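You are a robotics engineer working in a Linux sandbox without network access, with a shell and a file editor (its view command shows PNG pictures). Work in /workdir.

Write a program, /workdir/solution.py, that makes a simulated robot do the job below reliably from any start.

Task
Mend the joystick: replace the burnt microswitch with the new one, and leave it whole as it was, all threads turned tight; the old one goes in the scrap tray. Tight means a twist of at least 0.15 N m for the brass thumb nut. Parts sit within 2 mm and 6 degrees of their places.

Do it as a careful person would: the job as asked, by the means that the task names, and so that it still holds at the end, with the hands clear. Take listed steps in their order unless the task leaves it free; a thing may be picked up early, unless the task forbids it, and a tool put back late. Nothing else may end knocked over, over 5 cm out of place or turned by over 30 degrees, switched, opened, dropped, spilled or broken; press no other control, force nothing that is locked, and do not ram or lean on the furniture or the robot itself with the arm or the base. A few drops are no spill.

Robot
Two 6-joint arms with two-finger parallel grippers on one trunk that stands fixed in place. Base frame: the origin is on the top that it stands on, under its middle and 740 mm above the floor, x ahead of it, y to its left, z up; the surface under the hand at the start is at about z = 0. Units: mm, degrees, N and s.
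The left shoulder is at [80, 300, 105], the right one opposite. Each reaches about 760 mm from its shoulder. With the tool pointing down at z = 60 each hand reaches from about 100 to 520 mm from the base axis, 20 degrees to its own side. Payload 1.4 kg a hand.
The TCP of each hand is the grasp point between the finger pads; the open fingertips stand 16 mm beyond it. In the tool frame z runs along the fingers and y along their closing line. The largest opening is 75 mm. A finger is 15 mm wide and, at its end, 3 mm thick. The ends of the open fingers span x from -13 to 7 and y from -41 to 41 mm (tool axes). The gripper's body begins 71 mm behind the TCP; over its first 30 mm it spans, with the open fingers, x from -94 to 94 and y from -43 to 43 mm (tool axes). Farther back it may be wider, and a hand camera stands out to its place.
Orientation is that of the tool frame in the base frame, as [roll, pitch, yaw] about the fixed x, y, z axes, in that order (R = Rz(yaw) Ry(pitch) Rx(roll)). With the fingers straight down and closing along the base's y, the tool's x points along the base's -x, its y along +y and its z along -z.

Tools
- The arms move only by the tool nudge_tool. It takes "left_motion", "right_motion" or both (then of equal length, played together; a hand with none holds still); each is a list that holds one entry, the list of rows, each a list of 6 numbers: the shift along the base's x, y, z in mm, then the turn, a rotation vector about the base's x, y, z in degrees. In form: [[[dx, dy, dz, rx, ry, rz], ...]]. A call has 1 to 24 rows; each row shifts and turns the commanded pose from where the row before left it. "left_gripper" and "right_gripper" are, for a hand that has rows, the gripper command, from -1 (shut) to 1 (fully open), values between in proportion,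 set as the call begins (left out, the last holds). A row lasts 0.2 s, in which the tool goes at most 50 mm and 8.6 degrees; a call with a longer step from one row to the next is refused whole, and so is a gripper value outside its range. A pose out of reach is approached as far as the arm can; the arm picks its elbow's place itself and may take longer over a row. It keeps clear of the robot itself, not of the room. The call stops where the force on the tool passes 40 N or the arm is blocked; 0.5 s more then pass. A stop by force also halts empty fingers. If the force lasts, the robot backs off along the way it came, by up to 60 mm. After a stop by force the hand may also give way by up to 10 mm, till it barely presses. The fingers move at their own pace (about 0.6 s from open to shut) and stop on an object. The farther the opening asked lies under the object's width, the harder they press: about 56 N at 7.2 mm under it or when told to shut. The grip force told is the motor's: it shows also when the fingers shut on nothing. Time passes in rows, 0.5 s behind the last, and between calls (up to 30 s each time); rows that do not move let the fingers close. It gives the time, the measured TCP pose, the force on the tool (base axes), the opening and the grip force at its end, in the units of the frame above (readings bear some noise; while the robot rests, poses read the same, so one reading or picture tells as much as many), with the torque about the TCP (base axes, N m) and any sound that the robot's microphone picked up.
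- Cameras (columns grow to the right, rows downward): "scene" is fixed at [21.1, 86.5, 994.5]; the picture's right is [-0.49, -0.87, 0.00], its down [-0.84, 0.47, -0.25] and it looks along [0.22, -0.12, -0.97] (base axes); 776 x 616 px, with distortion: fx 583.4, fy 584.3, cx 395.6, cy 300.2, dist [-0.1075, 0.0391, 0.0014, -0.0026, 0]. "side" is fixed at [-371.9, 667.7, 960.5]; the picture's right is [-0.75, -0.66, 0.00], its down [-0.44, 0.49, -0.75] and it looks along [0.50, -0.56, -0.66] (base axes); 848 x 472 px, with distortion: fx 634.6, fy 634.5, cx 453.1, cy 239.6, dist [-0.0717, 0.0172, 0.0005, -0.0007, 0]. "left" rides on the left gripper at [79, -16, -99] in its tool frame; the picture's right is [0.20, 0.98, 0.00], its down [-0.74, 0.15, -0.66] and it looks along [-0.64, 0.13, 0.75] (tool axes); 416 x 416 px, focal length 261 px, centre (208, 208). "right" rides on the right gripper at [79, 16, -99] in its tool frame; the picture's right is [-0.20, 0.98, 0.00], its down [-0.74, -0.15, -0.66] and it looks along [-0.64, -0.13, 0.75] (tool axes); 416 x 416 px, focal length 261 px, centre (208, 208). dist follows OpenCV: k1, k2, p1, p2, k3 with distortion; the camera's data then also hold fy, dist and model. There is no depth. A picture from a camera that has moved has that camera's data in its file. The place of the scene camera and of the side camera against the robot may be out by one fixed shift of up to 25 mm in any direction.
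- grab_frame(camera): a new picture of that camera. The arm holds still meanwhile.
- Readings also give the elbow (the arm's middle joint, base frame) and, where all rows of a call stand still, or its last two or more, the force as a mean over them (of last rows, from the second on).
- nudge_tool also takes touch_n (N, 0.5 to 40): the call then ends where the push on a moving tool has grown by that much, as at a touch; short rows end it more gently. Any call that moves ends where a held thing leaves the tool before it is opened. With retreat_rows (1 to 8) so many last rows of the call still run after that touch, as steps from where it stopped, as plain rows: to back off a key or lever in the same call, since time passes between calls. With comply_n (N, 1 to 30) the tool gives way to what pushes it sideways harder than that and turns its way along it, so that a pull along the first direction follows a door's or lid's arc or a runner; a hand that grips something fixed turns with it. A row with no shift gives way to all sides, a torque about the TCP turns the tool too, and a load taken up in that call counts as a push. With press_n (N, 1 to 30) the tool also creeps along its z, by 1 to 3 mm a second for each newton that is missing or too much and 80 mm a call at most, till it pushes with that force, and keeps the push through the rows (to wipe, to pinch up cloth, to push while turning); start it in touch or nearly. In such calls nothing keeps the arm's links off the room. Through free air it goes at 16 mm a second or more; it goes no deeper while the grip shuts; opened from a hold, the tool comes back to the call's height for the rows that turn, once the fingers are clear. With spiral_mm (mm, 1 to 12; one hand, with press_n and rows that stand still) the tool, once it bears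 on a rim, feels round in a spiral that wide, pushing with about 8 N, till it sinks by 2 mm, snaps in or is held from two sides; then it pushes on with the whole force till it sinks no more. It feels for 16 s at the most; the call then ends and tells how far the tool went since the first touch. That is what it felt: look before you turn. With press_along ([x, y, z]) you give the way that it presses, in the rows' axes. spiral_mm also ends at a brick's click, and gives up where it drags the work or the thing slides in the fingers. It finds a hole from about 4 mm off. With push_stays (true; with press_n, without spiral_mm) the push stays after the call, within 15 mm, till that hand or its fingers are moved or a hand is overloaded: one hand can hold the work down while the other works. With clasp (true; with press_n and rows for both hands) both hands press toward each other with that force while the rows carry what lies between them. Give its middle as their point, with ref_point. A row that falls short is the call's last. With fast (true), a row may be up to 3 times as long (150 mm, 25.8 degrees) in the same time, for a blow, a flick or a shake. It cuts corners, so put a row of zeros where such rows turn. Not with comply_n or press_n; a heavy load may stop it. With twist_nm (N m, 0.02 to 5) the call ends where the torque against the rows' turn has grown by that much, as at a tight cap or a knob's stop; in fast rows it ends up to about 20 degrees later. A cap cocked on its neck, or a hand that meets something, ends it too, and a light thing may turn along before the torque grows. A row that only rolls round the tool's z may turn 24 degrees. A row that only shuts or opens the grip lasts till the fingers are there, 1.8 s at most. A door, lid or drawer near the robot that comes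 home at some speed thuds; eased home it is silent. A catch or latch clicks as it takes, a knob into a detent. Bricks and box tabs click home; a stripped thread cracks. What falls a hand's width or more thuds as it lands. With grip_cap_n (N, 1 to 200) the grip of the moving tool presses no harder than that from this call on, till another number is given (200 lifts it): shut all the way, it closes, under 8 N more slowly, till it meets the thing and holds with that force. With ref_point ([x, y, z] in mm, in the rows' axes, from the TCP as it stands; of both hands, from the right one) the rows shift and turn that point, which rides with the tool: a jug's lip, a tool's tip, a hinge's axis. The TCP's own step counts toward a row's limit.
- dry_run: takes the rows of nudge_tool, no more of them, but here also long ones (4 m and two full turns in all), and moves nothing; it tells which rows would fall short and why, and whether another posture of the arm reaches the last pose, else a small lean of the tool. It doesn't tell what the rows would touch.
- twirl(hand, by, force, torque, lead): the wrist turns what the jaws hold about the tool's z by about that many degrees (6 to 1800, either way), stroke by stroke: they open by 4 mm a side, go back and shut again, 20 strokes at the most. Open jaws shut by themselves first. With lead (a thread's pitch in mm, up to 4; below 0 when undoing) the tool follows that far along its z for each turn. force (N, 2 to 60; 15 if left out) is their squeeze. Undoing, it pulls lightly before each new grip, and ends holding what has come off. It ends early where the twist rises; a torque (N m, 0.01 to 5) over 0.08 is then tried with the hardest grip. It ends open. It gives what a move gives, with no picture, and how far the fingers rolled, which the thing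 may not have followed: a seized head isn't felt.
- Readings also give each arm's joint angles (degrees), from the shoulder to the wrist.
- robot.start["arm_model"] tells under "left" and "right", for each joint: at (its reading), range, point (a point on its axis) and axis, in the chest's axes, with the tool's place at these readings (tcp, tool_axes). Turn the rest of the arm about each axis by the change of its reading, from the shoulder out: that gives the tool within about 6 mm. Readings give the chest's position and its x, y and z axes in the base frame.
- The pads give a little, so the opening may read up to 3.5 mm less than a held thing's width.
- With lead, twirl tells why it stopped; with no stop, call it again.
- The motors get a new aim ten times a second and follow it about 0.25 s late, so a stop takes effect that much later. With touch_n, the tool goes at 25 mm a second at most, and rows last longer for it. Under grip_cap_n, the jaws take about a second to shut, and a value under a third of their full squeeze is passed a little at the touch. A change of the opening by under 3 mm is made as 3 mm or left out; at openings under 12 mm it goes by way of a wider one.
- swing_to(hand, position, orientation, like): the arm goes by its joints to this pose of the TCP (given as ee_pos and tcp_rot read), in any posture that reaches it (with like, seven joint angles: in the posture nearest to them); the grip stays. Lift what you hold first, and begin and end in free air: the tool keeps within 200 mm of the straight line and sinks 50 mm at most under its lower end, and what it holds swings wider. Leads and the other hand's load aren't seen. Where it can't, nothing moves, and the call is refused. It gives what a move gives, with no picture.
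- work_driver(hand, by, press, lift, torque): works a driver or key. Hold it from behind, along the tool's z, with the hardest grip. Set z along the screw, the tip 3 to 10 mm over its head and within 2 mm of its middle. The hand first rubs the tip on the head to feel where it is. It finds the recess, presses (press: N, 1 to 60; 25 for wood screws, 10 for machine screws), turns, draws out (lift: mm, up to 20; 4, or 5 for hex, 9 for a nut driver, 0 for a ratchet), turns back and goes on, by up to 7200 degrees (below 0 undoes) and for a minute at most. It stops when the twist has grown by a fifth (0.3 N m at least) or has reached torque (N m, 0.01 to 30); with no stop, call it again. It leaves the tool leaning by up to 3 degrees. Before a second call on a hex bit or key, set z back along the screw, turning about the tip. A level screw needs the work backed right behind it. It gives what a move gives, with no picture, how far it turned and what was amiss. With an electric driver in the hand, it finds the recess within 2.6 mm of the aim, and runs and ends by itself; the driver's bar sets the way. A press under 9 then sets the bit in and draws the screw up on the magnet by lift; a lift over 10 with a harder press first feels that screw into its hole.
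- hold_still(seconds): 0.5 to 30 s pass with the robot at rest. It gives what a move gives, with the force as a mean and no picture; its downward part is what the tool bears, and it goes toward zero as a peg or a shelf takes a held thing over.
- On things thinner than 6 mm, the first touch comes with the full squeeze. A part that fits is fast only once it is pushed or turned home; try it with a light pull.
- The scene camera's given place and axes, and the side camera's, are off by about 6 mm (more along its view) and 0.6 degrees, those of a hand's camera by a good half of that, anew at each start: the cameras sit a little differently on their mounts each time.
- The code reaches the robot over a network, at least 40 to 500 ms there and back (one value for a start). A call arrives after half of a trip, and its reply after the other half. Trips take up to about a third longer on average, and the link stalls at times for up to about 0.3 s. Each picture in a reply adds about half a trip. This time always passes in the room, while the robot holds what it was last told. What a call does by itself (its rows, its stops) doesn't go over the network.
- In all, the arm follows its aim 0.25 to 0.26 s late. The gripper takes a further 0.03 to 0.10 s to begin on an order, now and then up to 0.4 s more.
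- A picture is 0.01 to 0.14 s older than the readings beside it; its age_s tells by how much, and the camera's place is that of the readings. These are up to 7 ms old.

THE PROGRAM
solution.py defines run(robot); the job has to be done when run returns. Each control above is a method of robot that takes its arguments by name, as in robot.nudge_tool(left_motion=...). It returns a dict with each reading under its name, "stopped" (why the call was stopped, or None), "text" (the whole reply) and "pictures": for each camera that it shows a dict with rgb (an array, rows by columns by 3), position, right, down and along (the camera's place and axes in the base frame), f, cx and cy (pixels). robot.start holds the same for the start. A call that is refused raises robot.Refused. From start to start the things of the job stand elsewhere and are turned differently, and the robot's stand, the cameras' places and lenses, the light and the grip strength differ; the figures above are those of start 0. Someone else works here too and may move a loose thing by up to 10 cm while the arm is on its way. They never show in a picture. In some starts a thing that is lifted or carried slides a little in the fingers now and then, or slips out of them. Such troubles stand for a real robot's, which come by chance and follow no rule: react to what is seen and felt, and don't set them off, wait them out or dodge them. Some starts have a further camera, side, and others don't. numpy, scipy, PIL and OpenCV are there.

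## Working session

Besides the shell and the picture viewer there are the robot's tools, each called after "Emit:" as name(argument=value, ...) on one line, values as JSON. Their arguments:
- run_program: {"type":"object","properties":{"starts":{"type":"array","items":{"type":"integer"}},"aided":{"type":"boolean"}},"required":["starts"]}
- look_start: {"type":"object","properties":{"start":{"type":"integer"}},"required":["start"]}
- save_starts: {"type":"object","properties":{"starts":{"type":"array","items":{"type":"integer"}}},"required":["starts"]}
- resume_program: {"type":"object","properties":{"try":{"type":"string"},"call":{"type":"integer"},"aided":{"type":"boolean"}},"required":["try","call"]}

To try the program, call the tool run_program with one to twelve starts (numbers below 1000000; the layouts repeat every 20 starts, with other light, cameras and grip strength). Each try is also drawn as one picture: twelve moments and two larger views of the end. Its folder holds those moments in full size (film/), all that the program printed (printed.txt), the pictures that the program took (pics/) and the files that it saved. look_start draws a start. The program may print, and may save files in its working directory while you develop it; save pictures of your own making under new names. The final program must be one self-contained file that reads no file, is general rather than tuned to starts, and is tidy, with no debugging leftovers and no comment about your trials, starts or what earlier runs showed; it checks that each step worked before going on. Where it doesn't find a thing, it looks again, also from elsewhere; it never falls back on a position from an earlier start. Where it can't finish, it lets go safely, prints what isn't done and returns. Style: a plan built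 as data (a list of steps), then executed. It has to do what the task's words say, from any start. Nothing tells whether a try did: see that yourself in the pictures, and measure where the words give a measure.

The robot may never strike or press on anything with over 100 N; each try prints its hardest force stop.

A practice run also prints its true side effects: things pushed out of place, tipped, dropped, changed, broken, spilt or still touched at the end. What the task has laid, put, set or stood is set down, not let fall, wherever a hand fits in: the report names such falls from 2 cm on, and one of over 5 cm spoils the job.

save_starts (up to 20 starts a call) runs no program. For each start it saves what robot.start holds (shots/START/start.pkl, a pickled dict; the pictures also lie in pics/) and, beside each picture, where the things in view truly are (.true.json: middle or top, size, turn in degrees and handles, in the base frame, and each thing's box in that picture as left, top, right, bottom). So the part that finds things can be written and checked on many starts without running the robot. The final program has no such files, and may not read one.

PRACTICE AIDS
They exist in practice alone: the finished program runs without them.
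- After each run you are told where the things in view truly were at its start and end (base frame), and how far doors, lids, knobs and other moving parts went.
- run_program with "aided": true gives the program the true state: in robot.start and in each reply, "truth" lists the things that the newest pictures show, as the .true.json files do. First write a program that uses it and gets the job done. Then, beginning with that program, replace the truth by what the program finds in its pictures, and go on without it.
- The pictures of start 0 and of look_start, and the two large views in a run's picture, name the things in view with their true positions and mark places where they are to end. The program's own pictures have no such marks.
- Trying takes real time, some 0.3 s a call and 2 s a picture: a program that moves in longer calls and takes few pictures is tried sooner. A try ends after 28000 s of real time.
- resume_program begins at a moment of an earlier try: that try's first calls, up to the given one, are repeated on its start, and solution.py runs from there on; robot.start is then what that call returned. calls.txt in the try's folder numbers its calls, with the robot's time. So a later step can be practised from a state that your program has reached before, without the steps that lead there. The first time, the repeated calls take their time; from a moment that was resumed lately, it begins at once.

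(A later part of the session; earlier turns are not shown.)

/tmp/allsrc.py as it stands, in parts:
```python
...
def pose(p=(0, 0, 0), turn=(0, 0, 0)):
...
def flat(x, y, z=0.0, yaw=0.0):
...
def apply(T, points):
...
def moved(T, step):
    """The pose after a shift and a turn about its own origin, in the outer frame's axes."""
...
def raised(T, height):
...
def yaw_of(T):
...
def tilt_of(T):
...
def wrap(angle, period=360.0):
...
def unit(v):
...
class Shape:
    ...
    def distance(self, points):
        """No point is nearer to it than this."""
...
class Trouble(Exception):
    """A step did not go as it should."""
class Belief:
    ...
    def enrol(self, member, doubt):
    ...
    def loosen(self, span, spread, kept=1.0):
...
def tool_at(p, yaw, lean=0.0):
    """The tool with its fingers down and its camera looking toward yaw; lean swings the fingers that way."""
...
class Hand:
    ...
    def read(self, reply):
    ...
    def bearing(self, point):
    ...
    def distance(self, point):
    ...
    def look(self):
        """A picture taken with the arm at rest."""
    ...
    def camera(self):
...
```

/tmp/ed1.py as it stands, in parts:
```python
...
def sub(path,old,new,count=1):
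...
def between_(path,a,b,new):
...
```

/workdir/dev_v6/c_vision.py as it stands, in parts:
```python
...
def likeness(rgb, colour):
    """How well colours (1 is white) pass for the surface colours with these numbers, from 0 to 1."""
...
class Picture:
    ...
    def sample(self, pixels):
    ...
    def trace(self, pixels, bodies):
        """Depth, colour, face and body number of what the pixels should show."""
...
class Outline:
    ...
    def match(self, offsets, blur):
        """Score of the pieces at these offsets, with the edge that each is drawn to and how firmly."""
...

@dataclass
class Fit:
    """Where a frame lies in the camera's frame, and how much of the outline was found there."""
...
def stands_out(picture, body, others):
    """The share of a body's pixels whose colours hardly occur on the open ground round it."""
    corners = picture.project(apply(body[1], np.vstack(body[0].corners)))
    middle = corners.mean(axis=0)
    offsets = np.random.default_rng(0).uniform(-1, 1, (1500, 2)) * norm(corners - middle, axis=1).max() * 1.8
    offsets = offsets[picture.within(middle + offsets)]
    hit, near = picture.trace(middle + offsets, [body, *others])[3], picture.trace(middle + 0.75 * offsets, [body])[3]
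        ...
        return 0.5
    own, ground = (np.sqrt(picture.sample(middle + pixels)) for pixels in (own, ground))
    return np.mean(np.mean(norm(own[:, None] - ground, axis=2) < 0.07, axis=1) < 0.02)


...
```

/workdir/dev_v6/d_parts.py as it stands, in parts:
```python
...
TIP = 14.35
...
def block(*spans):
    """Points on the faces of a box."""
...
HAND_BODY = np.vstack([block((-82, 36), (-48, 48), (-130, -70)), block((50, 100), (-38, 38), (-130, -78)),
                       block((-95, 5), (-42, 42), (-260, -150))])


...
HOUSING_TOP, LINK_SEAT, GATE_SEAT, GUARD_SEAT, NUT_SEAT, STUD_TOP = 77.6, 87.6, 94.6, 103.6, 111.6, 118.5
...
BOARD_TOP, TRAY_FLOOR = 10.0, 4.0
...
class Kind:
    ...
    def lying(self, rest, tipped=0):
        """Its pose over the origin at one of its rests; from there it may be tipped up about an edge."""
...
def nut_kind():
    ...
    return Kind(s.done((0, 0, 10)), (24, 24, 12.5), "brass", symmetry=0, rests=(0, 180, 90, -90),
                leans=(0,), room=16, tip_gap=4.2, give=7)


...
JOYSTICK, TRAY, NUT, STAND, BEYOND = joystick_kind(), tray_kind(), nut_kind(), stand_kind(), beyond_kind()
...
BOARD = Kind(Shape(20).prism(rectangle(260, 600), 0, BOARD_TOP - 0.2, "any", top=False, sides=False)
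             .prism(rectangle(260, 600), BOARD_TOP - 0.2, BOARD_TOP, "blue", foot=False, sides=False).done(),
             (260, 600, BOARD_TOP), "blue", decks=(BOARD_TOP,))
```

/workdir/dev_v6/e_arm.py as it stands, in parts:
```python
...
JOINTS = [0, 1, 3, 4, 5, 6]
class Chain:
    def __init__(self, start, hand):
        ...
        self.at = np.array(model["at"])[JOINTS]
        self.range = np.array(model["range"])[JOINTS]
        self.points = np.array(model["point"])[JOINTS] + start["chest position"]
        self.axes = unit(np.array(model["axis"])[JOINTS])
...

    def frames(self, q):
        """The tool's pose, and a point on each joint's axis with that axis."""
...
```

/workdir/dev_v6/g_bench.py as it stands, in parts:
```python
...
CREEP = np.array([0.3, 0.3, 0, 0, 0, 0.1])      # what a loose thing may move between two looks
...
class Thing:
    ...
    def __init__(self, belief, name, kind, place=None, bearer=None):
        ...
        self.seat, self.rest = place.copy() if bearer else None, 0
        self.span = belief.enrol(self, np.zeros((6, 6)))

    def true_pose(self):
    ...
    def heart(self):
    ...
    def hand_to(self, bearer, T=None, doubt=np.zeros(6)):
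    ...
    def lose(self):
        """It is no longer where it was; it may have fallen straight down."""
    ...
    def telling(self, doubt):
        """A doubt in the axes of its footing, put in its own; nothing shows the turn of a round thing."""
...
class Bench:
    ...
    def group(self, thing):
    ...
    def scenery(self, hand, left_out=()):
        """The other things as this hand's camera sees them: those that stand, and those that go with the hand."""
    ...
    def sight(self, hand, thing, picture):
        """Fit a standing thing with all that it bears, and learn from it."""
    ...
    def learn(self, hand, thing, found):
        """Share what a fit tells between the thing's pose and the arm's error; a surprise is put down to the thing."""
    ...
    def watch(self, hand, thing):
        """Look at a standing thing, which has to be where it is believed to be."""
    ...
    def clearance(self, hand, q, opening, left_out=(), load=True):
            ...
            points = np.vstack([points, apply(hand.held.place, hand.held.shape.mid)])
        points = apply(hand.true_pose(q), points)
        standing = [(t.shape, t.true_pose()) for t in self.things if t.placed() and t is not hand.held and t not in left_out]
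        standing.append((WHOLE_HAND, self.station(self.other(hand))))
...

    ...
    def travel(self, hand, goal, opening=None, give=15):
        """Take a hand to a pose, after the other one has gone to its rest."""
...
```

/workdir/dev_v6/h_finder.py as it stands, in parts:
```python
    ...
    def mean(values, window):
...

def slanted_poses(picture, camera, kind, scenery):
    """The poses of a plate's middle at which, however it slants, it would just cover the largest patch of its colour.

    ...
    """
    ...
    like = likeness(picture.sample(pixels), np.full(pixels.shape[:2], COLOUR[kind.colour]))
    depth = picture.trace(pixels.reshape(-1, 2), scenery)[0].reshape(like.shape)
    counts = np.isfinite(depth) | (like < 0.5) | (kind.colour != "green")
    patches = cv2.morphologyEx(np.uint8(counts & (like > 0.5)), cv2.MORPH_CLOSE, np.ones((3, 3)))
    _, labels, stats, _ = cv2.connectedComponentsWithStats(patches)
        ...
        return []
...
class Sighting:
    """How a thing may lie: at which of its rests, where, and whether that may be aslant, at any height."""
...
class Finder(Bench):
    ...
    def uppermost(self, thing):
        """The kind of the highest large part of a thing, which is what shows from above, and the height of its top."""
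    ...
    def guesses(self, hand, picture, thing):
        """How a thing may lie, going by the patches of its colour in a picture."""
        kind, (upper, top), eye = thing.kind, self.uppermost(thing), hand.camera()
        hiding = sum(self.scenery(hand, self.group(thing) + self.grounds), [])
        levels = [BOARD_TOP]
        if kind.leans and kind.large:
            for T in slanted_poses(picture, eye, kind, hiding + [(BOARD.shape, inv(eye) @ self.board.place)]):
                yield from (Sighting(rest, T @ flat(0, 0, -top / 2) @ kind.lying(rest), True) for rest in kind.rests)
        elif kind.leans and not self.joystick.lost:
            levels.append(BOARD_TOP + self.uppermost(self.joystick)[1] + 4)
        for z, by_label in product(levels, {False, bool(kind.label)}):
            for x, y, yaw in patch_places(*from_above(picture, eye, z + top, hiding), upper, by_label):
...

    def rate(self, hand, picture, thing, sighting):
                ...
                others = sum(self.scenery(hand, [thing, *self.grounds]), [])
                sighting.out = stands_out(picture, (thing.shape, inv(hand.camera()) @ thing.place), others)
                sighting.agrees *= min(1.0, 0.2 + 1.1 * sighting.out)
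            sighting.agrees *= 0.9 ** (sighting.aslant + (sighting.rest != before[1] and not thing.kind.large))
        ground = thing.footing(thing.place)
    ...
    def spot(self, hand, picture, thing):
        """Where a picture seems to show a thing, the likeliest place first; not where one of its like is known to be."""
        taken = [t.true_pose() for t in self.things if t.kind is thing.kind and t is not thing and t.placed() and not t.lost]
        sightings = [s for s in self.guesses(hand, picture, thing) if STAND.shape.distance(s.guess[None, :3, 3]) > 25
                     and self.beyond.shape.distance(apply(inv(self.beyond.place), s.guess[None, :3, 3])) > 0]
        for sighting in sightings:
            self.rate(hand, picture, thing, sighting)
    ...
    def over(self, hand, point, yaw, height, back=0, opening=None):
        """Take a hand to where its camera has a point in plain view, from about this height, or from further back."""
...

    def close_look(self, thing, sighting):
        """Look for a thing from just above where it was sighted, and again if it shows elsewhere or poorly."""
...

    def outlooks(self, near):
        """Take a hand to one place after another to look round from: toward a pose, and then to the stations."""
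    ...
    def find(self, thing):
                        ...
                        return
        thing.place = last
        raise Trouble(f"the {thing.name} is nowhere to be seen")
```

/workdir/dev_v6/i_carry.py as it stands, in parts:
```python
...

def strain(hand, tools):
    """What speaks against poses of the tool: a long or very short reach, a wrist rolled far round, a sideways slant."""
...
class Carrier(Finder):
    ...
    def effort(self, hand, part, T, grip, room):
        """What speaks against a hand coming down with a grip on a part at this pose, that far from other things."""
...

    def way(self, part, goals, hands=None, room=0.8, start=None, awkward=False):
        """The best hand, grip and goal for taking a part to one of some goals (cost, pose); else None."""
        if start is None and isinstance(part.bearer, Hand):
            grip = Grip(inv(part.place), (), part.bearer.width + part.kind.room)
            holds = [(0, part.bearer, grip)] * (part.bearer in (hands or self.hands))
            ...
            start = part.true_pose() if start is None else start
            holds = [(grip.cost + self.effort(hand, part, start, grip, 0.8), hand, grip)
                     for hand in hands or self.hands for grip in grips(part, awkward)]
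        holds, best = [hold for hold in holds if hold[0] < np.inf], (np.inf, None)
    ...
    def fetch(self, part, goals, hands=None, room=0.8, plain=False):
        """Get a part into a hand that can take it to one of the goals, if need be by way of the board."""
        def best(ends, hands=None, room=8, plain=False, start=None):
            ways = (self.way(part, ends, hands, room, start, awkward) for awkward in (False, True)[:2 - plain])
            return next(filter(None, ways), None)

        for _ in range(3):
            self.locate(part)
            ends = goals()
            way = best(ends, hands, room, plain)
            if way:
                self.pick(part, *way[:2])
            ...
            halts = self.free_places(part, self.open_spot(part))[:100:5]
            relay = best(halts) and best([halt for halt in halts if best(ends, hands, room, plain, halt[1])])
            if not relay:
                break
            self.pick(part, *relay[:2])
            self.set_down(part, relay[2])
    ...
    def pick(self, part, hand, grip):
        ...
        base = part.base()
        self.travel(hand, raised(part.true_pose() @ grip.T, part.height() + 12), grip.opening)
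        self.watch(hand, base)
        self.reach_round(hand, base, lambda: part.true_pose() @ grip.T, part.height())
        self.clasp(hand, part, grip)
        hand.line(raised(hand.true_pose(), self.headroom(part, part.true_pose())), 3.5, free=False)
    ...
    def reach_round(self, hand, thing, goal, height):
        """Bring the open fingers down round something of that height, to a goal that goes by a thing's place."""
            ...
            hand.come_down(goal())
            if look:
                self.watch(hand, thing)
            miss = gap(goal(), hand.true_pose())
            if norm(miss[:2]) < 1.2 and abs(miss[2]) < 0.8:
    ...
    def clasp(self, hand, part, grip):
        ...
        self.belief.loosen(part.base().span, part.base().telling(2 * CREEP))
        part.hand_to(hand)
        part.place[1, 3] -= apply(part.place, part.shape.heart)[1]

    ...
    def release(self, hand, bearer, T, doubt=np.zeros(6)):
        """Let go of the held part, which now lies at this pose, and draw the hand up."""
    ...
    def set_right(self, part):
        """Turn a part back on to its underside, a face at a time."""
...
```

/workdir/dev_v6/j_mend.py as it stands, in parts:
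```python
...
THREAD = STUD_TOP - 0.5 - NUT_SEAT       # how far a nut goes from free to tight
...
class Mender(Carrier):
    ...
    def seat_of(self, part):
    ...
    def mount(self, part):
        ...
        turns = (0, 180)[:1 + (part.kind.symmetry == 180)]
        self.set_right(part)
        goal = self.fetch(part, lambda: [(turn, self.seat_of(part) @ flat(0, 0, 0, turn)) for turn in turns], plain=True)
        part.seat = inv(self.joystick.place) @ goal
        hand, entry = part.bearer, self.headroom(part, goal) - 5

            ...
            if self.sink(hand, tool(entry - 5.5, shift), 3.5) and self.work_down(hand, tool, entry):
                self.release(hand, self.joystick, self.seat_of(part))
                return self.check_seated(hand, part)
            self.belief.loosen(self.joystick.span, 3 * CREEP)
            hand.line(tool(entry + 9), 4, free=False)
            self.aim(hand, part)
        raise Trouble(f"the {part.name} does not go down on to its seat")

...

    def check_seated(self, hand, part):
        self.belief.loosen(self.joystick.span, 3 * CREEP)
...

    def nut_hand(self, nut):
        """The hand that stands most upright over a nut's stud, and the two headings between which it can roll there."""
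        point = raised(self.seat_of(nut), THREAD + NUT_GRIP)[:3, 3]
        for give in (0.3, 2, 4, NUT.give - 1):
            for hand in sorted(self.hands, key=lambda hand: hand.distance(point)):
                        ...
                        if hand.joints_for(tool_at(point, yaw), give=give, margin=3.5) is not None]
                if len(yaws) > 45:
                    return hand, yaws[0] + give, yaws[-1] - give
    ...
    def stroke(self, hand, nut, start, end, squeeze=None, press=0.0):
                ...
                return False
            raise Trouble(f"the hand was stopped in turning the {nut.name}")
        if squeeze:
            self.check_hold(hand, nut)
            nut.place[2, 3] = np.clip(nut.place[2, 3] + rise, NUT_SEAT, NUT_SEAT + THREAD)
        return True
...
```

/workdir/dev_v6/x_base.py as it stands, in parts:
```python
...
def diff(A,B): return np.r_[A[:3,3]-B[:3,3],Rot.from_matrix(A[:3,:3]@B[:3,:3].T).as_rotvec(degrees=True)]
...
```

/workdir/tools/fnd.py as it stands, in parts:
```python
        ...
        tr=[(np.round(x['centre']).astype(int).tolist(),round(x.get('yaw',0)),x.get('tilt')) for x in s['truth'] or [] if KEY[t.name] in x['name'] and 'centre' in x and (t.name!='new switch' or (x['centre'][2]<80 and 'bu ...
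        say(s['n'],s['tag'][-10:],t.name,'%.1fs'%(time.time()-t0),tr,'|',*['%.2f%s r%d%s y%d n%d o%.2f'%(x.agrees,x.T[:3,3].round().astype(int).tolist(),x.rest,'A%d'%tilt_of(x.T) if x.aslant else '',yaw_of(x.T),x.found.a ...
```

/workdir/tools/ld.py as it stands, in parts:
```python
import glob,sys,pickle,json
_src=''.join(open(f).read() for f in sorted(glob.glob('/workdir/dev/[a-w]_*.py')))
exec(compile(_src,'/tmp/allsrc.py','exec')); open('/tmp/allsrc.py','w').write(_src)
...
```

```bash
cd /workdir; cat > /tmp/ed2.py <<'E'
exec(open('/tmp/ed1.py').read())
D='/workdir/dev/'
# A: wrist limit
sub(D+'e_arm.py','''        self.range = np.array(model["range"])[JOINTS]
''','''        self.range = np.array(model["range"], float)[JOINTS]
        self.range[3] += (2, -2)   # a command just beyond the wrist's end takes the tool far off its place
''')
sub(D+'d_parts.py','tip_gap=4.2, give=7','tip_gap=4.2, give=9')
sub(D+'j_mend.py','''        for give in (0.3, 2, 4, NUT.give - 1):''','''        for give in (0.3, 1.5, 3, 4.5, 6, NUT.give - 1, 13):''')
sub(D+'j_mend.py','''                if len(yaws) > 45:''','''                if len(yaws) > 45 and np.diff(yaws).max() < 5:''')
sub(D+'j_mend.py','''            raise Trouble(f"the hand was stopped in turning the {nut.name}")
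        if squeeze:''','''            raise Trouble(f"the hand was stopped in turning the {nut.name}")
        if norm(gap(hand.true_pose(), poses[-1])[:2]) > (10 if squeeze else 6.5):
            raise Trouble(f"the hand has strayed from the {nut.name}")
        if squeeze:''')
# hull
sub(D+'d_parts.py','''                       block((-95, 5), (-42, 42), (-260, -150))])
''','''                       block((-100, -82), (-45, 45), (-80, -58)), block((-95, 5), (-42, 42), (-260, -150))])
WRIST_BALL = 62 * unit(block(*[(-11, 11)] * 3))   # round each of the wrist's joints
''')
sub(D+'g_bench.py','''        points = apply(hand.true_pose(q), points)
''','''        wrist = np.vstack(hand.chain.frames(q)[1][3:5, None] + WRIST_BALL)
        points = np.vstack([apply(hand.true_pose(q), points), wrist[wrist[:, 2] < BOARD_TOP + STUD_TOP + 15]])
''')
# grips
between_(D+'i_carry.py','@dataclass\nclass Grip','def strain(','''PLAIN, AWKWARD, ROUGH = MANNERS = range(3)


@dataclass
class Grip:
    T: np.ndarray      # the tool's pose in the part's frame
    slack: np.ndarray  # how the part moves, in its own frame, as the jaws bring it straight
    widths: tuple      # what the part may measure between the pads, the most first
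    opening: float
    cost: float = 0.0


def straightened(part, start, line):
    """A part's pose once a line through its middle has been brought level, and the like of it over the origin."""
    middle = flat(0, 0, part.kind.size[2] / 2)
    line = start[:3, :3] @ line
    T = moved(start @ middle, np.r_[0, 0, 0, np.degrees(np.cross(line, unit(line * (1, 1, 0))))])
    return T @ inv(middle), moved(T, part.height() / 2 * UP - T[:3, 3]) @ inv(middle)


def grips(part, start, manner):
    """Ways to hold a part that lies at a pose.

    Awkward ones are for tight spots and for turning it over; rough ones take it level and higher up, however it slants.
    """
    kind = part.kind
    sides = {-90: 0, 90: 60 * (kind.symmetry == 360)} if kind.symmetry else dict.fromkeys(range(0, 360, 30), 0)
    sides.update({0: 500, 180: 500} if kind.across else {})
    leans = (kind.leans, (10, 25, -10, -25, 40, -32), (0, 20, -20))[manner]
    shifts = (0, 40, -40) if manner and kind.large else (0,)
    rooms = (kind.room, 6) if manner else (kind.room,)
    lowest = 0.8 if kind.large else max(2.4, part.height() / 2 - 4)
    tip_gap = lowest if part.rest else min(kind.tip_gap, 3.5) if manner else kind.tip_gap
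    for side, cost in sides.items():
        line, ground, slack = flat(0, 0, 0, side)[:3, 1], kind.lying(part.rest), np.eye(4)
        if abs(ground[2, :3] @ line) > 0.1:
            continue
        if manner == ROUGH:
            straight, ground = straightened(part, start, line)
            slack = inv(start) @ straight
        closing = ground[:3, :3] @ line
        widths = kind.across if kind.across and side % 180 == 0 else kind.size[:1]
        for (rank, lean), shift, room, lift in product(enumerate(leans), shifts, rooms, (0, 2.5, 5) if manner == ROUGH else (0,)):
            T = tool_at((0, 0, 0), np.degrees(np.arctan2(closing[1], closing[0])) - 90, lean)
            tip = ground[:3, 1] * shift + (tip_gap + lift + 5.7 * abs(np.sin(np.radians(lean)))) * UP
            T = moved(T, tip - apply(T, (0, 0, TIP)))
            yield Grip(inv(ground) @ T, slack, widths, widths[0] + room,
                       cost + 40 * rank + abs(shift) + 20 * (kind.room - room) + 30 * lift)


''')
P=D+'i_carry.py'
sub(P,'start=None, awkward=False):','start=None, manner=PLAIN):')
sub(P,'Grip(inv(part.place), (), part','Grip(inv(part.place), np.eye(4), (), part')
sub(P,'''self.effort(hand, part, start, grip, 0.8), hand, grip)
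                     for hand in hands or self.hands for grip in grips(part, awkward)]''','''self.effort(hand, part, start @ grip.slack, grip, 0.8), hand, grip)
                     for hand in hands or self.hands for grip in grips(part, start, manner)]''')
sub(P,'''        def best(ends, hands=None, room=8, plain=False, start=None):
            ways = (self.way(part, ends, hands, room, start, awkward) for awkward in (False, True)[:2 - plain])
            return next(filter(None, ways), None)

        for _ in range(3):
            self.locate(part)
            ends = goals()
            way = best(ends, hands, room, plain)
''','''        def best(ends, hands, room, manners, start=None):
            return next(filter(None, (self.way(part, ends, hands, room, start, manner) for manner in manners)), None)

        manners = (PLAIN,) if plain else (PLAIN, AWKWARD)
        for _ in range(3):
            self.locate(part)
            ends = goals()
            way = best(ends, hands, room, manners)
''')
sub(P,'''            relay = best(halts) and best([halt for halt in halts if best(ends, hands, room, plain, halt[1])])
            if not relay:
                break
''','''            relay = best(halts, None, 8, MANNERS) and best(
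                [halt for halt in halts if best(ends, hands, room, manners, halt[1])], None, 8, MANNERS)
            if not relay:
                part.lost = part.bearer is None
                break
''')
sub(P,'''        self.travel(hand, raised(part.true_pose() @ grip.T, part.height() + 12), grip.opening)
        self.watch(hand, base)
        self.reach_round(hand, base, lambda: part.true_pose() @ grip.T, part.height())
''','''        self.travel(hand, raised(part.true_pose() @ grip.slack @ grip.T, part.height() + 12), grip.opening)
        self.watch(hand, base)
        self.reach_round(hand, base, lambda: part.true_pose() @ grip.slack @ grip.T, part.height())
''')
sub(P,'''            if look:
                self.watch(hand, thing)
''','''            if look:
                self.sight(hand, thing, hand.look())
''')
sub(P,'''        part.hand_to(hand)
        part.place[1''','''        part.hand_to(hand, part.true_pose() @ grip.slack)
        part.mistaken.clear()
        part.place[1''')
sub(D+'g_bench.py','''        self.span = belief.enrol(self, np.zeros((6, 6)))
''','''        self.mistaken = []   # poses at which it was found, and could not be picked up so far
        self.span = belief.enrol(self, np.zeros((6, 6)))
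''')
# finder
P=D+'h_finder.py'
sub(P,'def slanted_poses(picture, camera, kind, scenery):','def slanted_poses(picture, camera, kind, scenery, veils):')
sub(P,'''    depth = picture.trace(pixels.reshape(-1, 2), scenery)[0].reshape(like.shape)
    counts = np.isfinite(depth) | (like < 0.5) | (kind.colour != "green")
''','''    depth, veiled = (picture.trace(pixels.reshape(-1, 2), bodies)[0].reshape(like.shape) for bodies in (scenery, veils))
    counts = np.isinf(veiled) & (np.isfinite(depth) | (like < 0.5) | (kind.colour != "green"))
''')
sub(P,'''        hiding = sum(self.scenery(hand, self.group(thing) + self.grounds), [])
        levels = [BOARD_TOP]
        if kind.leans and kind.large:
            for T in slanted_poses(picture, eye, kind, hiding + [(BOARD.shape, inv(eye) @ self.board.place)]):
                yield from (Sighting(rest, T @ flat(0, 0, -top / 2) @ kind.lying(rest), True) for rest in kind.rests)
        elif kind.leans and not self.joystick.lost:
            levels.append(BOARD_TOP + self.uppermost(self.joystick)[1] + 4)
''','''        standing, veils = self.scenery(hand, self.group(thing) + self.grounds)
        hiding, levels = standing + veils, [BOARD_TOP]
        if kind.leans and kind.large:
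            for T in slanted_poses(picture, eye, kind, standing + [(BOARD.shape, inv(eye) @ self.board.place)], veils):
                yield from (Sighting(rest, T @ flat(0, 0, -top / 2) @ kind.lying(rest), True) for rest in kind.rests)
        if kind.leans and not self.joystick.lost:
            levels.append(BOARD_TOP + self.uppermost(self.joystick)[1] + 4)
            if thing.seat is not None:
                yield Sighting(0, self.joystick.place @ thing.seat, True)
''')
sub(P,'''                sighting.out = stands_out(picture, (thing.shape, inv(hand.camera()) @ thing.place), others)
                sighting.agrees *= min(1.0, 0.2 + 1.1 * sighting.out)
''','''                sighting.agrees *= min(1.0, 0.2 + 1.1 * stands_out(picture, (thing.shape, inv(hand.camera()) @ thing.place), others))
                sighting.agrees *= 0.7 ** sum(norm(gap(T, thing.place)[:3]) < 25 for T in thing.mistaken)
''')
sub(P,'''        sightings = [s for s in self.guesses(hand, picture, thing) if STAND.shape.distance(s.guess[None, :3, 3]) > 25
''','''        sightings = [s for s in self.guesses(hand, picture, thing)
                     if s.guess[2, 3] < BOARD_TOP + STUD_TOP + 40 and STAND.shape.distance(s.guess[None, :3, 3]) > 25
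''')
between_(P,'    def close_look(','    def outlooks(','''    def inspect(self, thing, T, turn):
        """Take a hand over a thing at a pose, to see it from that far round. Gives the hand, or None."""
        thing.place = T
        top = thing.heart()[:3, 3]
        height = 40 + int((0.3 + 0.5 * np.sin(np.radians(tilt_of(T))) * thing.kind.large) * max(thing.kind.size))
        return next((hand for hand in sorted(self.hands, key=lambda hand: hand.distance(top))
                     if self.over(hand, top, hand.bearing(top) + hand.side * turn, height, opening=75)), None)

    def close_look(self, thing, sighting):
        """Look for a thing from just above where it was sighted, and again if it shows elsewhere or poorly."""
        for turn in (0, -70, 60):
            hand = self.inspect(thing, sighting.T, turn)
            sightings = self.spot(hand, hand.look(), thing) if hand else []
            if sightings and sightings[0].agrees > 0.4 and norm(gap(sightings[0].T, sighting.T)[:2]) < 35:
                sighting, thing.rest = sightings[0], sightings[0].rest
                thing.hand_to(None, sighting.guess, (30, 30, 30, 20, 20, 20) if sighting.aslant else (30, 30, 0.3, 0.1, 0.1, 20))
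                self.learn(hand, thing, sighting.found)
                thing.mistaken.append(thing.place)
                thing.lost = sighting.aslant and not self.second_look(thing, turn)
                return not thing.lost
            if sightings:
                sighting = sightings[0]
            elif turn:
                break
        return False

    def second_look(self, thing, first):
        """See a thing from another side too, which tells how far away it was."""
        self.belief.loosen(thing.span, thing.telling((2, 2, 2, 3, 3, 3)))
        hands = (self.inspect(thing, thing.place, turn) for turn in (0, -70, 60) if turn != first)
        return any(hand and self.sight(hand, thing, hand.look()) for hand in hands)

''')
sub(P,'''        thing.place = last
        raise Trouble''','''        thing.place, thing.mistaken = last, []
        raise Trouble''')
P=D+'c_vision.py'
sub(P,'''    """The share of a body's pixels whose colours hardly occur on the open ground round it."""''','''    """The share of a body's pixels whose colours hardly occur on the open ground round it, nor belong to what is behind."""''')
sub(P,'''    own, ground = (np.sqrt(picture.sample(middle + pixels)) for pixels in (own, ground))
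    return np.mean(np.mean(norm(own[:, None] - ground, axis=2) < 0.07, axis=1) < 0.02)''','''    behind = picture.trace(middle + own, others)[1]
    own, ground = (picture.sample(middle + pixels) for pixels in (own, ground))
    belong = (behind > COLOUR["white"]) & (likeness(own, behind) > 0.5)
    return np.mean(~belong & (np.mean(norm(np.sqrt(own[:, None]) - np.sqrt(ground), axis=2) < 0.07, axis=1) < 0.02))''')
# seats
P=D+'j_mend.py'
sub(P,'''        self.set_right(part)
        goal = self.fetch(part, lambda: [(turn,''','''        self.set_right(part)
        if part.bearer is self.joystick:
            return
        goal = self.fetch(part, lambda: [(turn,''')
sub(P,'''                self.release(hand, self.joystick, self.seat_of(part))
                return self.check_seated(hand, part)
''','''                self.release(hand, self.joystick, self.seat_of(part))
                if self.seated(hand, part):
                    return
                part.lose()
                raise Trouble(f"the {part.name} does not sit in its place")
''')
between_(P,'    def check_seated(','    def nut_hand(','''    def seated(self, hand, part):
        self.belief.loosen(self.joystick.span, 3 * CREEP)
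        found = self.match(hand, self.watch(hand, self.joystick), [part], (1.5, 1.5, 1.5, 2, 2, 3))
        return found.good and norm(found.step[:3]) < 1.9 and norm(found.step[3:]) < 4.5

    def locate(self, part):
        """Make sure of a part's place. One that was lost may be on its seat; a nut upright over its stud, on the thread."""
        lost = part.lost
        super().locate(part)
        if not lost or part.seat is None:
            return
        place, seat = part.place, self.seat_of(part)
        shift, turn = gap(place, seat)[:3], wrap(yaw_of(place) - yaw_of(seat), part.kind.symmetry or 1)
        if tilt_of(place) > 12 or abs(turn) > 12:
            return
        if part.kind is NUT and norm(shift[:2]) < 15 and shift[2] > -10:
            part.hand_to(self.joystick, raised(seat, THREAD - 1))
        elif norm(shift) < 6:
            part.hand_to(self.joystick, seat)
            if not self.seated(min(self.hands, key=lambda hand: norm(gap(hand.true_pose(), seat)[:3])), part):
                part.hand_to(None, place, (2, 2, 2, 3, 3, 3))

    # --- thumb nuts

''')
E
python /tmp/ed2.py; cat tools/plan.py | head -50; cat tools/cover.py
```

```text
# offline check of the motion planning on a layout: perfect sight, kinematic robot
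import sys,os; sys.path.insert(0,'/workdir/tools'); os.makedirs('/tmp/mock/'+sys.argv[1],exist_ok=True); os.chdir('/tmp/mock/'+sys.argv[1])
exec(open('/workdir/tools/xp.py').read())
from mock import Mock
n=int(sys.argv[1]); L=Log(Mock(n)); b=Mender(L)
tr=list({(t['name'],t['centre'][2]<50):t for f in glob.glob(f'/workdir/shots/{n}/pics/*.true.json') for t in json.load(open(f))['things'] if 'centre' in t}.values())
c=[t['centre'] for t in tr if t['name']=='dust guard'][0]
b.joystick.hand_to(None,flat(c[0],c[1],10)); b.board.hand_to(None,flat(c[0]+72,c[1])); b.beyond.hand_to(None,b.board.place)
new=b.named('new switch')
for t in tr:
    if t['name']=='scrap tray': b.tray.hand_to(None,flat(*t['centre'][:2],10,t['yaw']))
    if t['name']=='microswitch' and t['centre'][2]<50: new.hand_to(None,flat(*t['centre'][:2],t['centre'][2]-5,t['yaw']))
if b.tray.lost: b.tray.hand_to(None,flat(c[0]-8,c[1]-215,10))
if new.lost: new.hand_to(None,flat(c[0]-50,c[1]+160,10,77))
Bench.match=lambda s,h,p,g,d: Fit(np.eye(4),.9,50,np.zeros(6),np.zeros((6,6)),np.zeros(6))
Hand.look=lambda s:None
for h in b.hands: h.lag[:]=0; h.learn_lag=lambda *a:None
def sink(s,h,T,short): h.line(T,2.5,free=False); return short>2
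Carrier.sink=sink; Mender.work_down=lambda s,h,tool,e: h.line(tool(0),free=False) or True
t0=time.time()
try:
    P=b.beyond.place; b.beyond.place=None
    for h in b.hands: b.rest(h)
    b.beyond.place=P
    order=['left nut','right nut']
    for k in order: b.unscrew(b.named(k))
    for k in ('dust guard','gate plate','link board'): b.park(b.named(k))
    for k,seat in enumerate(SWITCH_SEATS): b.add(*(("burnt switch", BURNT_SWITCH) if k==1 else ("sound switch", SWITCH)),seat,b.joystick)
    new.seat=SWITCH_SEATS[1]
    b.scrap(b.named('burnt switch')); b.mount(new)
    for k in ('link board','gate plate','dust guard'): b.mount(b.named(k))
    b.comes_off=lambda *a:False
    for k in order[::-1]: b.screw_on(b.named(k))
    b.review(); b.withdraw()
    res='ok'
except Exception as e: print(traceback.format_exc()); res=repr(e); TB=e.__traceback__
picks=[l.split() for l in open('dev.txt') if l.startswith('== pick') or l.startswith('== set_down')]
builtins.print(n,c[:2],res,'cpu %.0f'%(time.time()-t0),'t',L.r.r['time_s'],''.join(p[5][0] if p[1]=='pick' else '.' for p in picks))

if res!='ok' and len(sys.argv)>2:
    tb=TB
    while tb.tb_next: tb=tb.tb_next
    v=tb.tb_frame.f_locals; h=v['hand']; say=builtins.print
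    say('ends',[(T[:3,3].round(),round(heading(T)),T[:3,2].round(2),round(r,1)) for T,r,_ in v['ends']],v['best'][0],v['upright'])
    way=[h.q]+v['best'][1]
    for a,c in zip(way,way[1:]):
        for q in np.linspace(a,c,4)[1:]:
            T=h.true_pose(q); P=apply(T,hand_hull(v['opening']))
            say(q.round(),T[:3,3].round(),[(t.name[:8],round(d)) for t in b.things if t.placed() and t is not h.held and (d:=t.shape.distance(apply(inv(t.true_pose()),P)))<14])
# offline: can the planner take parts from random places on to their seats? usage: cover.py layout seed count [names]
import sys,os; sys.path.insert(0,'/workdir/tools'); _d='/tmp/mock/c%d'%os.getpid(); os.makedirs(_d,exist_ok=True); os.chdir(_d)
exec(open('/workdir/tools/xp.py').read()); say=builtins.print
from mock import Mock
n=int(sys.argv[1]); rng=np.random.default_rng(int(sys.argv[2])); L=Log(Mock(n)); b=Mender(L); place_from_truth(b,n); new=b.named('new switch')
if new.lost: new.hand_to(None,b.joystick.place@flat(-50,160,0,77))
Bench.match=lambda s,h,p,g,d: Fit(np.eye(4),.9,50,np.zeros(6),np.zeros((6,6)),np.zeros(6))
Hand.look=lambda s:None
def _find(s,t): t.lost=False
Finder.find=_find
for h in b.hands: h.lag[:]=0; h.learn_lag=lambda *a:None
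def sink(s,h,T,short): h.line(T,2.5,free=False); return short>2
Carrier.sink=sink; Mender.work_down=lambda s,h,tool,e: h.line(tool(0),free=False) or True
P=b.beyond.place; b.beyond.place=None
for h in b.hands: b.rest(h)
b.beyond.place=P; ST={}
def snap(k): ST[k]=(state(b),copy.deepcopy((L.r.r,L.r.q,L.r.T)))
for k in ('left nut','right nut'): b.unscrew(b.named(k))
for k in ('dust guard','gate plate','link board'): b.park(b.named(k))
for k,seat in enumerate(SWITCH_SEATS): b.add(*(("burnt switch", BURNT_SWITCH) if k==1 else ("sound switch", SWITCH)),seat,b.joystick)
new.seat=SWITCH_SEATS[1]; snap('burnt switch'); b.scrap(b.named('burnt switch'))
for k in ('new switch','link board','gate plate','dust guard'): snap(k); b.mount(b.named(k))
snap('left nut'); b.comes_off=lambda *a:False
names=[k for k in ST if len(sys.argv)<5 or k[:3] in sys.argv[4:]]; bad=0; N=int(sys.argv[3]); J=b.joystick.place
for i in range(N):
    k=names[i%len(names)]; restore(b,ST[k][0]); L.r.r,L.r.q,L.r.T=copy.deepcopy(ST[k][1]); L.log.clear(); t=b.named(k); b.shunned=[]
    MOVED=os.environ.get('MOVED'); t.rest=rng.choice(t.kind.rests) if rng.random()<.5 and not MOVED else 0
    c=J[:2,3] if (rng.random()<.5 and not MOVED) or t.bearer else t.place[:2,3]
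    while True:
        T=flat(*(c+(flat(0,0,0,rng.uniform(0,360))[:2,0]*rng.uniform(40,100) if MOVED else rng.normal(size=2)*(60,80))),10,yaw_of(t.true_pose())+rng.uniform(-180,180)*(.1 if MOVED else 1)); pts=apply(T@t.kind.lying(t.rest),t.shape.mid); ob=b.on_board(pts)
        if ob.max()<0 and not MOVED: T[2,3]=0
        elif b.on_board(T[:3,3])<8: continue
        if all(o.shape.distance(apply(inv(o.true_pose()),pts))>1 for o in b.things if o is not t and o is not b.board and o.placed()): break
    t.hand_to(None,T@t.kind.lying(t.rest)); r0=t.rest; t0=time.time(); c0=L.r.r['time_s']
    try:
        b.scrap(t) if k[0]=='b' else b.start_nut(t,*b.nut_hand(t)) if 'nut' in k else b.mount(t); res=None
    except Trouble as e: res=str(e)[:40]+' in '+'/'.join(f.name for f in traceback.extract_tb(e.__traceback__)[1:4] if f.name!='g'); bad+=1
    if res or time.time()-t0>60: say([(o.name[:4],round(d)) for o in b.things if o is not t and o is not b.board and o.placed() and (d:=o.shape.distance(apply(inv(o.true_pose()),pts)))<20],n,k,'rel',(T[:2,3]-J[:2,3]).round(),'z',T[2,3],'yaw',round(yaw_of(T)),'rest',r0,'->',t.rest,res,'cpu %.0f'%(time.time()-t0),'t',round(L.r.r['time_s']-c0),flush=True)
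say(n,'bad',bad,'of',N)
```

```bash
cd /workdir; export OMP_NUM_THREADS=1; sed -i 's/^def sink(s,h,T,short)/Mender.seated=lambda *a:True\ndef sink(s,h,T,short)/' tools/plan.py tools/cover.py; time (echo 0 1 2 3 8 12 13 19 4 7 | xargs -n1 -P2 python tools/plan.py)
```

```text
0 [248.0, -10.0] ok cpu 18 t 598.2 l.r.r.r.l.rllrrrl
1 [198.0, -60.0] ok cpu 26 t 633.2 r.r.r.r.r.rl.rrrrrr
2 [248.0, 90.0] ok cpu 17 t 591.4 l.l.l.l.l.lllllll
3 [198.0, -10.0] ok cpu 16 t 586.4 l.r.r.r.l.rrlrrrl
8 [248.0, -60.0] ok cpu 17 t 590.4 r.r.r.r.r.rlrrrrr
12 [198.0, 90.0] ok cpu 17 t 601.2 l.l.l.l.l.lrlllll
13 [248.0, -110.0] ok cpu 24 t 609.6 r.r.r.r.r.rl.rrrrrr
19 [248.0, -60.0] ok cpu 17 t 579.0 r.r.r.r.r.rrrrrrr
7 [248.0, -10.0] ok cpu 18 t 602.8 l.r.r.l.r.rlrlrrl
4 [248.0, 90.0] ok cpu 18 t 591.6 l.l.l.l.l.lllllll
real	1m37.757s
user	3m12.510s
sys	0m0.605s
```

```bash
cd /workdir; export OMP_NUM_THREADS=1; sed -i "s/ o%.2f'%(/'%(/; s/,getattr(x,'out',0))/)/" tools/fnd.py; (python tools/fnd.py 021_start219 gate 150 153 156 159 169 191; python tools/fnd.py 021_start304 nut 93 94 95 96 99 101 103 108 110 117 119 121; python tools/fnd.py 021_start203 nut | tail -12) > /tmp/o1.txt 2>&1 & (python tools/fnd.py 021_start202; python tools/fnd.py 021_start213;python tools/fnd.py 021_start211 nut; python tools/fnd.py 021_start200 new ) > /tmp/o2.txt 2>&1; wait; cat /tmp/o1.txt | cut -c1-230; echo; cat /tmp/o2.txt | cut -c1-200
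```

```text
150 ocate/find gate plate 2.2s [([248, -59, 109], -90, 0)] | 0.63[249, -60, 106] r0A0 y0 n52 0.60[264, -44, 95] r0A1 y1 n17 0.26[222, -81, 124] r180A130 y0 n40
153 ocate/find gate plate 2.0s [([248, -59, 109], -90, 0)] | 0.57[244, -58, 106] r0A1 y0 n47 0.50[255, -79, 93] r0A6 y-3 n13
156 ocate/find gate plate 2.3s [([248, -59, 109], -90, 0)] | 0.63[248, -58, 106] r0A0 y0 n55 0.46[245, -57, 122] r180A178 y-178 n47 0.48[266, -71, 93] r0A2 y0 n12
159 ocate/find gate plate 2.5s [([248, -59, 109], -90, 0)] | 0.56[243, -59, 104] r0A1 y0 n44 0.46[266, -55, 88] r0A2 y0 n7 0.24[254, -98, 94] r180A177 y-86 n17
169 ocate/find gate plate 2.5s [([248, -59, 109], -90, 0)] | 0.62[248, -62, 105] r0A0 y0 n47 0.68[237, -45, 93] r0A1 y-2 n14 0.37[252, -67, 121] r180A175 y2 n38
191 ocate/find gate plate 1.4s [([248, -59, 109], -90, 0)] |
94 find left nut 0.5s [([283, -24, 22], 45, 90), ([248, 45, 128], -90, 0)] | 0.78[291, -25, 22] r90 y-133 n4
96 close_look left nut 1.9s [([283, -24, 22], 45, 90), ([248, 45, 128], -90, 0)] | 0.62[227, 43, 102] r90A93 y-90 n14 0.66[289, -26, 22] r90 y-134 n10
99 close_look left nut 0.2s [([283, -24, 22], 45, 90), ([248, 45, 128], -90, 0)] |
101 find left nut 1.4s [([283, -24, 22], 45, 90), ([248, 45, 128], -90, 0)] | 0.51[227, 56, 101] r90A91 y-95 n8 0.39[220, 127, 98] r90A86 y-179 n6 0.21[213, 106, 100] r90A87 y87 n9
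103 close_look left nut 1.2s [([283, -24, 22], 45, 90), ([248, 45, 128], -90, 0)] | 0.51[223, 55, 104] r-90A94 y89 n8 0.30[223, 93, 101] r90A93 y-89 n6
108 ocate/find left nut 1.4s [([283, -24, 22], 45, 90), ([248, 45, 128], -90, 0)] | 0.31[215, 72, 100] r-90A89 y-139 n9
110 close_look left nut 0.7s [([283, -24, 22], 45, 90), ([248, 45, 128], -90, 0)] | 0.56[224, 56, 102] r-90A94 y89 n8
117 close_look left nut 1.8s [([283, -24, 22], 45, 90), ([248, 45, 128], -90, 0)] | 0.38[220, 148, 100] r-90A86 y-179 n12 0.43[220, 68, 100] r-90A96 y0 n5 0.25[210, 119, 103] r-90A93 y-95 n11
119 close_look left nut 1.3s [([283, -24, 22], 45, 90), ([248, 45, 128], -90, 0)] | 0.38[234, 141, 101] r-90A84 y43 n8 0.26[261, 145, 98] r-90A84 y-176 n9
121 close_look left nut 2.0s [([283, -24, 22], 45, 90), ([248, 45, 128], -90, 0)] | 0.40[227, 128, 99] r-90A93 y94 n7 0.29[219, 129, 85] r0A1 y0 n4
114 ocate/find right nut 2.0s [([263, 111, 17], 45, 0), ([414, -98, 12], 177, 90)] |
117 ocate/find right nut 4.1s [([263, 111, 17], 45, 0), ([414, -98, 12], 177, 90)] | 0.55[212, 44, 99] r-90A85 y-179 n12 0.25[209, 35, 118] r90A96 y179 n10
119 close_look right nut 1.7s [([263, 111, 17], 45, 0), ([414, -98, 12], 177, 90)] | 0.41[207, 48, 97] r-90A86 y-177 n11 0.38[177, 40, 100] r90A88 y147 n6

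9 close_look joystick 0.8s [([248, 90, 70], -90, 0), ([320, 90, 5], -90, 0), ([580, 27, 133], -92, 0)] | 0.68[252, 85, 10] r0 y0 n194
9 close_look scrap tray 0.5s [([240, -125, 21], -90, 0)] | 0.59[244, -132, 10] r0 y-89 n42
9 close_look new switch 2.0s [([83, 101, 5], -78, 0)] |
12 close_look scrap tray 0.5s [([240, -125, 21], -90, 0)] | 0.55[241, -124, 10] r0 y-90 n50
12 close_look new switch 5.7s [([83, 101, 5], -78, 0)] |
15 close_look new switch 6.1s [([83, 101, 5], -78, 0)] | 0.75[84, 99, 0] r0 y-77 n44 0.26[76, 101, 14] r-90 y-172 n20 0.24[229, 78, 98] r180A175 y86 n15
116 ocate/find dust guard 1.9s [([358, 61, 14], -90, 0), ([299, 535, 23], 0, None)] | 0.84[360, 62, 10] r0 y0 n67
118 close_look dust guard 2.0s [([358, 61, 14], -90, 0)] | 0.76[359, 61, 10] r0 y0 n108
127 ocate/find gate plate 2.1s [([249, 90, 109], -90, 0)] | 0.67[251, 89, 105] r0A0 y0 n56 0.46[245, 96, 124] r180A176 y2 n52
129 close_look gate plate 1.7s [([249, 90, 109], -90, 0)] | 0.64[251, 89, 105] r0A0 y0 n73
159 ocate/find link board 1.9s [([326, 179, 26], -53, 176)] | 0.55[324, 180, 29] r180A176 y37 n62 0.50[330, 175, 14] r0A3 y36 n43
161 close_look link board 2.1s [([326, 179, 26], -53, 176)] | 0.62[326, 179, 28] r180A176 y36 n98 0.53[327, 178, 10] r0 y37 n75 0.34[333, 214, 10] r0 y-52 n24
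202 ocate/find burnt switch 4.4s [([248, -102, 19], 76, 0)] | 0.36[267, -98, 28] r-90 y-85 n12 0.35[281, -85, 14] r0 y-84 n7 0.25[236, -78, 14] r0 y-4 n10
204 close_look burnt switch 4.7s [([248, -102, 19], 76, 0)] |
206 close_look burnt switch 6.4s [([248, -102, 19], 76, 0)] | 0.35[272, -90, 28] r-90 y2 n23 0.38[222, -88, 24] r180 y-177 n16 0.35[258, -81, 24] r180 y-174 n16
208 close_look burnt switch 5.9s [([248, -102, 19], 76, 0)] | 0.35[272, -97, 24] r180 y86 n18 0.25[256, -91, 24] r-90 y-87 n22
211 ocate/find burnt switch 4.7s [([248, -102, 19], 76, 0)] | 0.47[249, -102, 14] r0 y77 n25 0.41[243, -95, 28] r90 y-109 n13 0.28[275, -102, 24] r180 y-86 n6
214 close_look burnt switch 5.2s [([248, -102, 19], 76, 0)] |
216 close_look burnt switch 6.0s [([248, -102, 19], 76, 0)] | 0.40[273, -95, 28] r-90 y-3 n24
218 close_look burnt switch 5.7s [([248, -102, 19], 76, 0)] | 0.32[257, -91, 24] r-90 y-87 n22
220 close_look burnt switch 5.2s [([248, -102, 19], 76, 0)] |
222 close_look burnt switch 5.9s [([248, -102, 19], 76, 0)] | 0.28[269, -94, 28] r-90 y-36 n17 0.22[260, -80, 24] r180 y-1 n25
224 close_look burnt switch 5.5s [([248, -102, 19], 76, 0)] | 0.32[265, -84, 28] r90 y-89 n16 0.33[275, -97, 20] r180 y82 n11
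226 ocate/find burnt switch 5.4s [([248, -102, 19], 76, 0)] | 0.56[254, -99, 14] r0 y78 n21 0.43[240, -92, 24] r-90 y167 n14 0.43[268, -90, 28] r90 y-86 n11
228 close_look burnt switch 6.0s [([248, -102, 19], 76, 0)] |
230 close_look burnt switch 6.4s [([248, -102, 19], 76, 0)] | 0.39[264, -90, 28] r90 y0 n22
232 close_look burnt switch 6.0s [([248, -102, 19], 76, 0)] | 0.64[249, -101, 10] r0 y76 n73 0.33[241, -92, 28] r-90 y162 n27 0.27[273, -97, 20] r180 y88 n12
245 ocate/find new switch 4.3s [([130, 91, 14], -127, 90)] | 0.64[127, 101, 14] r-90 y-118 n22 0.30[132, 114, 0] r0 y-109 n14
248 close_look new switch 6.8s [([130, 91, 14], -127, 90)] | 0.62[127, 84, 14] r-90 y-123 n37
283 ocate/find new switch 4.8s [([276, -25, 15], -44, 0)] | 0.76[283, -22, 10] r0 y-40 n24
285 close_look new switch 3.8s [([276, -25, 15], -44, 0)] | 0.68[278, -25, 10] r0 y-43 n48
314 ocate/find link board 1.5s [([320, 342, 13], -1, 180)] | 0.72[319, 342, 17] r180 y88 n53 0.39[325, 343, 1] r0A74 y110 n21
316 close_look link board 1.7s [([320, 342, 13], -1, 180)] | 0.73[319, 343, 17] r180 y88 n103
357 ocate/find link board 1.6s [([282, -36, 13], -178, 0)] | 0.83[287, -34, 10] r0 y-87 n60
359 close_look link board 1.8s [([282, -36, 13], -178, 0)] | 0.77[284, -38, 10] r0 y-87 n77
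9 close_look joystick 0.8s [([248, -110, 70], -90, 0), ([320, -110, 5], -90, 0)] | 0.64[251, -104, 10] r0 y0 n176
9 close_look scrap tray 0.5s [([240, -325, 21], -90, 0)] |
9 close_look new switch 2.5s [([115, -152, 5], -144, 0)] |
11 close_look scrap tray 0.5s [([240, -325, 21], -90, 0)] | 0.66[240, -326, 10] r0 y-89 n49
11 close_look new switch 2.5s [([115, -152, 5], -144, 0)] |
13 close_look new switch 5.3s [([115, -152, 5], -144, 0)] | 0.61[114, -150, 0] r0 y-143 n44 0.24[106, -155, 14] r-90 y-159 n17 0.21[122, -159, 14] r-90 y-29 n20
145 ocate/find link board 1.6s [([358, -33, 13], -90, 0)] | 0.67[360, -32, 10] r0 y1 n56
147 close_look link board 1.6s [([358, -33, 13], -90, 0)] | 0.80[359, -32, 10] r0 y0 n92
231 ocate/find link board 1.0s [([359, -33, 13], -89, 0)] | 0.29[276, -74, 43] r0A22 y156 n8
233 close_look link board 1.7s [([359, -33, 13], -89, 0)] | 0.79[358, -30, 10] r0 y1 n67
235 close_look link board 1.5s [([359, -33, 13], -89, 0)] | 0.76[359, -33, 10] r0 y0 n73 0.34[360, -68, 10] r0 y0 n23
278 ocate/find gate plate 1.3s [([247, -55, 103], -133, 24)] |
280 close_look gate plate 1.8s [([247, -55, 103], -133, 24)] | 0.67[247, -54, 99] r0A23 y142 n62
282 close_look gate plate 2.0s [([247, -55, 103], -133, 24)] | 0.65[247, -55, 99] r0A24 y142 n80 0.40[195, -7, 0] r0 y-53 n12
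104 ocate/find right nut 2.7s [([335, 167, 17], 169, 0), ([252, 95, 128], 133, 0)] | 0.58[256, 100, 117] r0A0 y0 n12 0.37[207, 113, 102] r90A84 y94 n13 0.26[243, 88, 132] r90A88 y133 n16
107 close_look right nut 4.9s [([335, 167, 17], 169, 0), ([252, 95, 128], 133, 0)] | 0.72[255, 91, 116] r0A3 y0 n12 0.47[239, 154, 134] r-90A89 y-179 n14 0.38[251, 93, 138] r180A178 y0 n20
9 urvey/find new switch 1.2s [([195, 153, 15], 58, 0)] |
12 urvey/find new switch 1.1s [([195, 153, 15], 58, 0)] |
15 urvey/find new switch 1.2s [([195, 153, 15], 58, 0)] |
18 close_look new switch 1.5s [([195, 153, 15], 58, 0)] | 0.74[201, 153, 10] r0 y57 n33
20 close_look new switch 2.5s [([195, 153, 15], 58, 0)] |
23 urvey/find new switch 2.9s [([195, 153, 15], 58, 0)] | 0.73[198, 151, 10] r0 y59 n19 0.42[226, 35, 88] r0A0 y-105 n11
25 close_look new switch 8.3s [([195, 153, 15], 58, 0)] | 0.77[195, 151, 10] r0 y58 n71 0.37[200, 135, 10] r180 y0 n13
283 ocate/find new switch 4.5s [] | 0.44[219, -17, 99] r90A87 y121 n20 0.36[229, -2, 89] r0A2 y84 n14
285 close_look new switch 8.4s [] | 0.33[223, -6, 92] r0A4 y85 n37 0.32[214, -4, 105] r90A89 y55 n23
287 close_look new switch 5.5s [] | 0.29[225, -6, 93] r0A7 y86 n41
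290 ocate/find new switch 4.0s [] | 0.34[223, 7, 101] r90A89 y-168 n18 0.28[228, -9, 88] r0A3 y-82 n16
293 ocate/find new switch 4.1s [] | 0.26[220, -8, 89] r0A4 y92 n13
296 ocate/find new switch 4.4s [] | 0.39[222, -6, 98] r180A177 y-82 n12
299 ocate/find new switch 6.0s [] | 0.48[223, -4, 89] r0A4 y128 n17 0.42[234, -29, 109] r-90A91 y41 n14 0.37[236, -10, 99] r-90A91 y168 n14
301 close_look new switch 8.9s [] | 0.34[224, -5, 91] r0A4 y94 n38 0.36[210, -3, 101] r-90A91 y30 n26 0.23[236, -8, 104] r90A97 y37 n29
303 close_look new switch 6.1s [] | 0.40[224, -6, 93] r0A13 y-84 n42 0.34[237, -7, 104] r90A91 y88 n21 0.22[182, 25, 24] r-90 y-145 n11
305 close_look new switch 2.4s [] |
307 close_look new switch 6.2s [] | 0.31[223, -7, 94] r0A5 y-83 n38
309 close_look new switch 5.2s [] | 0.29[225, -6, 91] r0A11 y89 n40 0.21[183, 25, 24] r-90 y-150 n11
312 close_look new switch 5.8s [] |
314 ocate/find new switch 5.0s [] | 0.50[225, -6, 90] r0A4 y-101 n16 0.29[235, 10, 105] r-90A93 y0 n14
316 close_look new switch 3.7s [] | 0.32[223, -8, 91] r0A13 y99 n38 0.25[213, 0, 108] r90A92 y116 n26 0.22[237, -4, 104] r-90A88 y-38 n26
319 close_look new switch 7.3s [] | 0.37[225, -6, 92] r0A11 y-86 n41 0.27[228, -18, 102] r-90A92 y44 n24
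321 close_look new switch 3.1s [] |
323 ocate/find new switch 7.9s [] | 0.39[227, -3, 90] r0A1 y129 n16 0.40[230, -17, 99] r90A92 y14 n15 0.30[220, -29, 103] r-90A89 y145 n17
326 ocate/find new switch 5.8s [] | 0.42[228, -12, 87] r0A3 y-79 n15 0.41[229, 3, 102] r-90A90 y148 n15
329 close_look new switch 8.7s [] | 0.33[218, -15, 100] r90A86 y58 n24 0.21[222, -7, 86] r0A0 y93 n34
331 close_look new switch 5.1s [] | 0.28[226, -6, 91] r0A10 y89 n36
333 close_look new switch 8.8s [] | 0.29[203, 4, 102] r-90A87 y-152 n22
336 close_look new switch 5.2s [] | 0.45[223, -12, 85] r0A13 y102 n38 0.30[224, 5, 109] r-90A95 y2 n27
```

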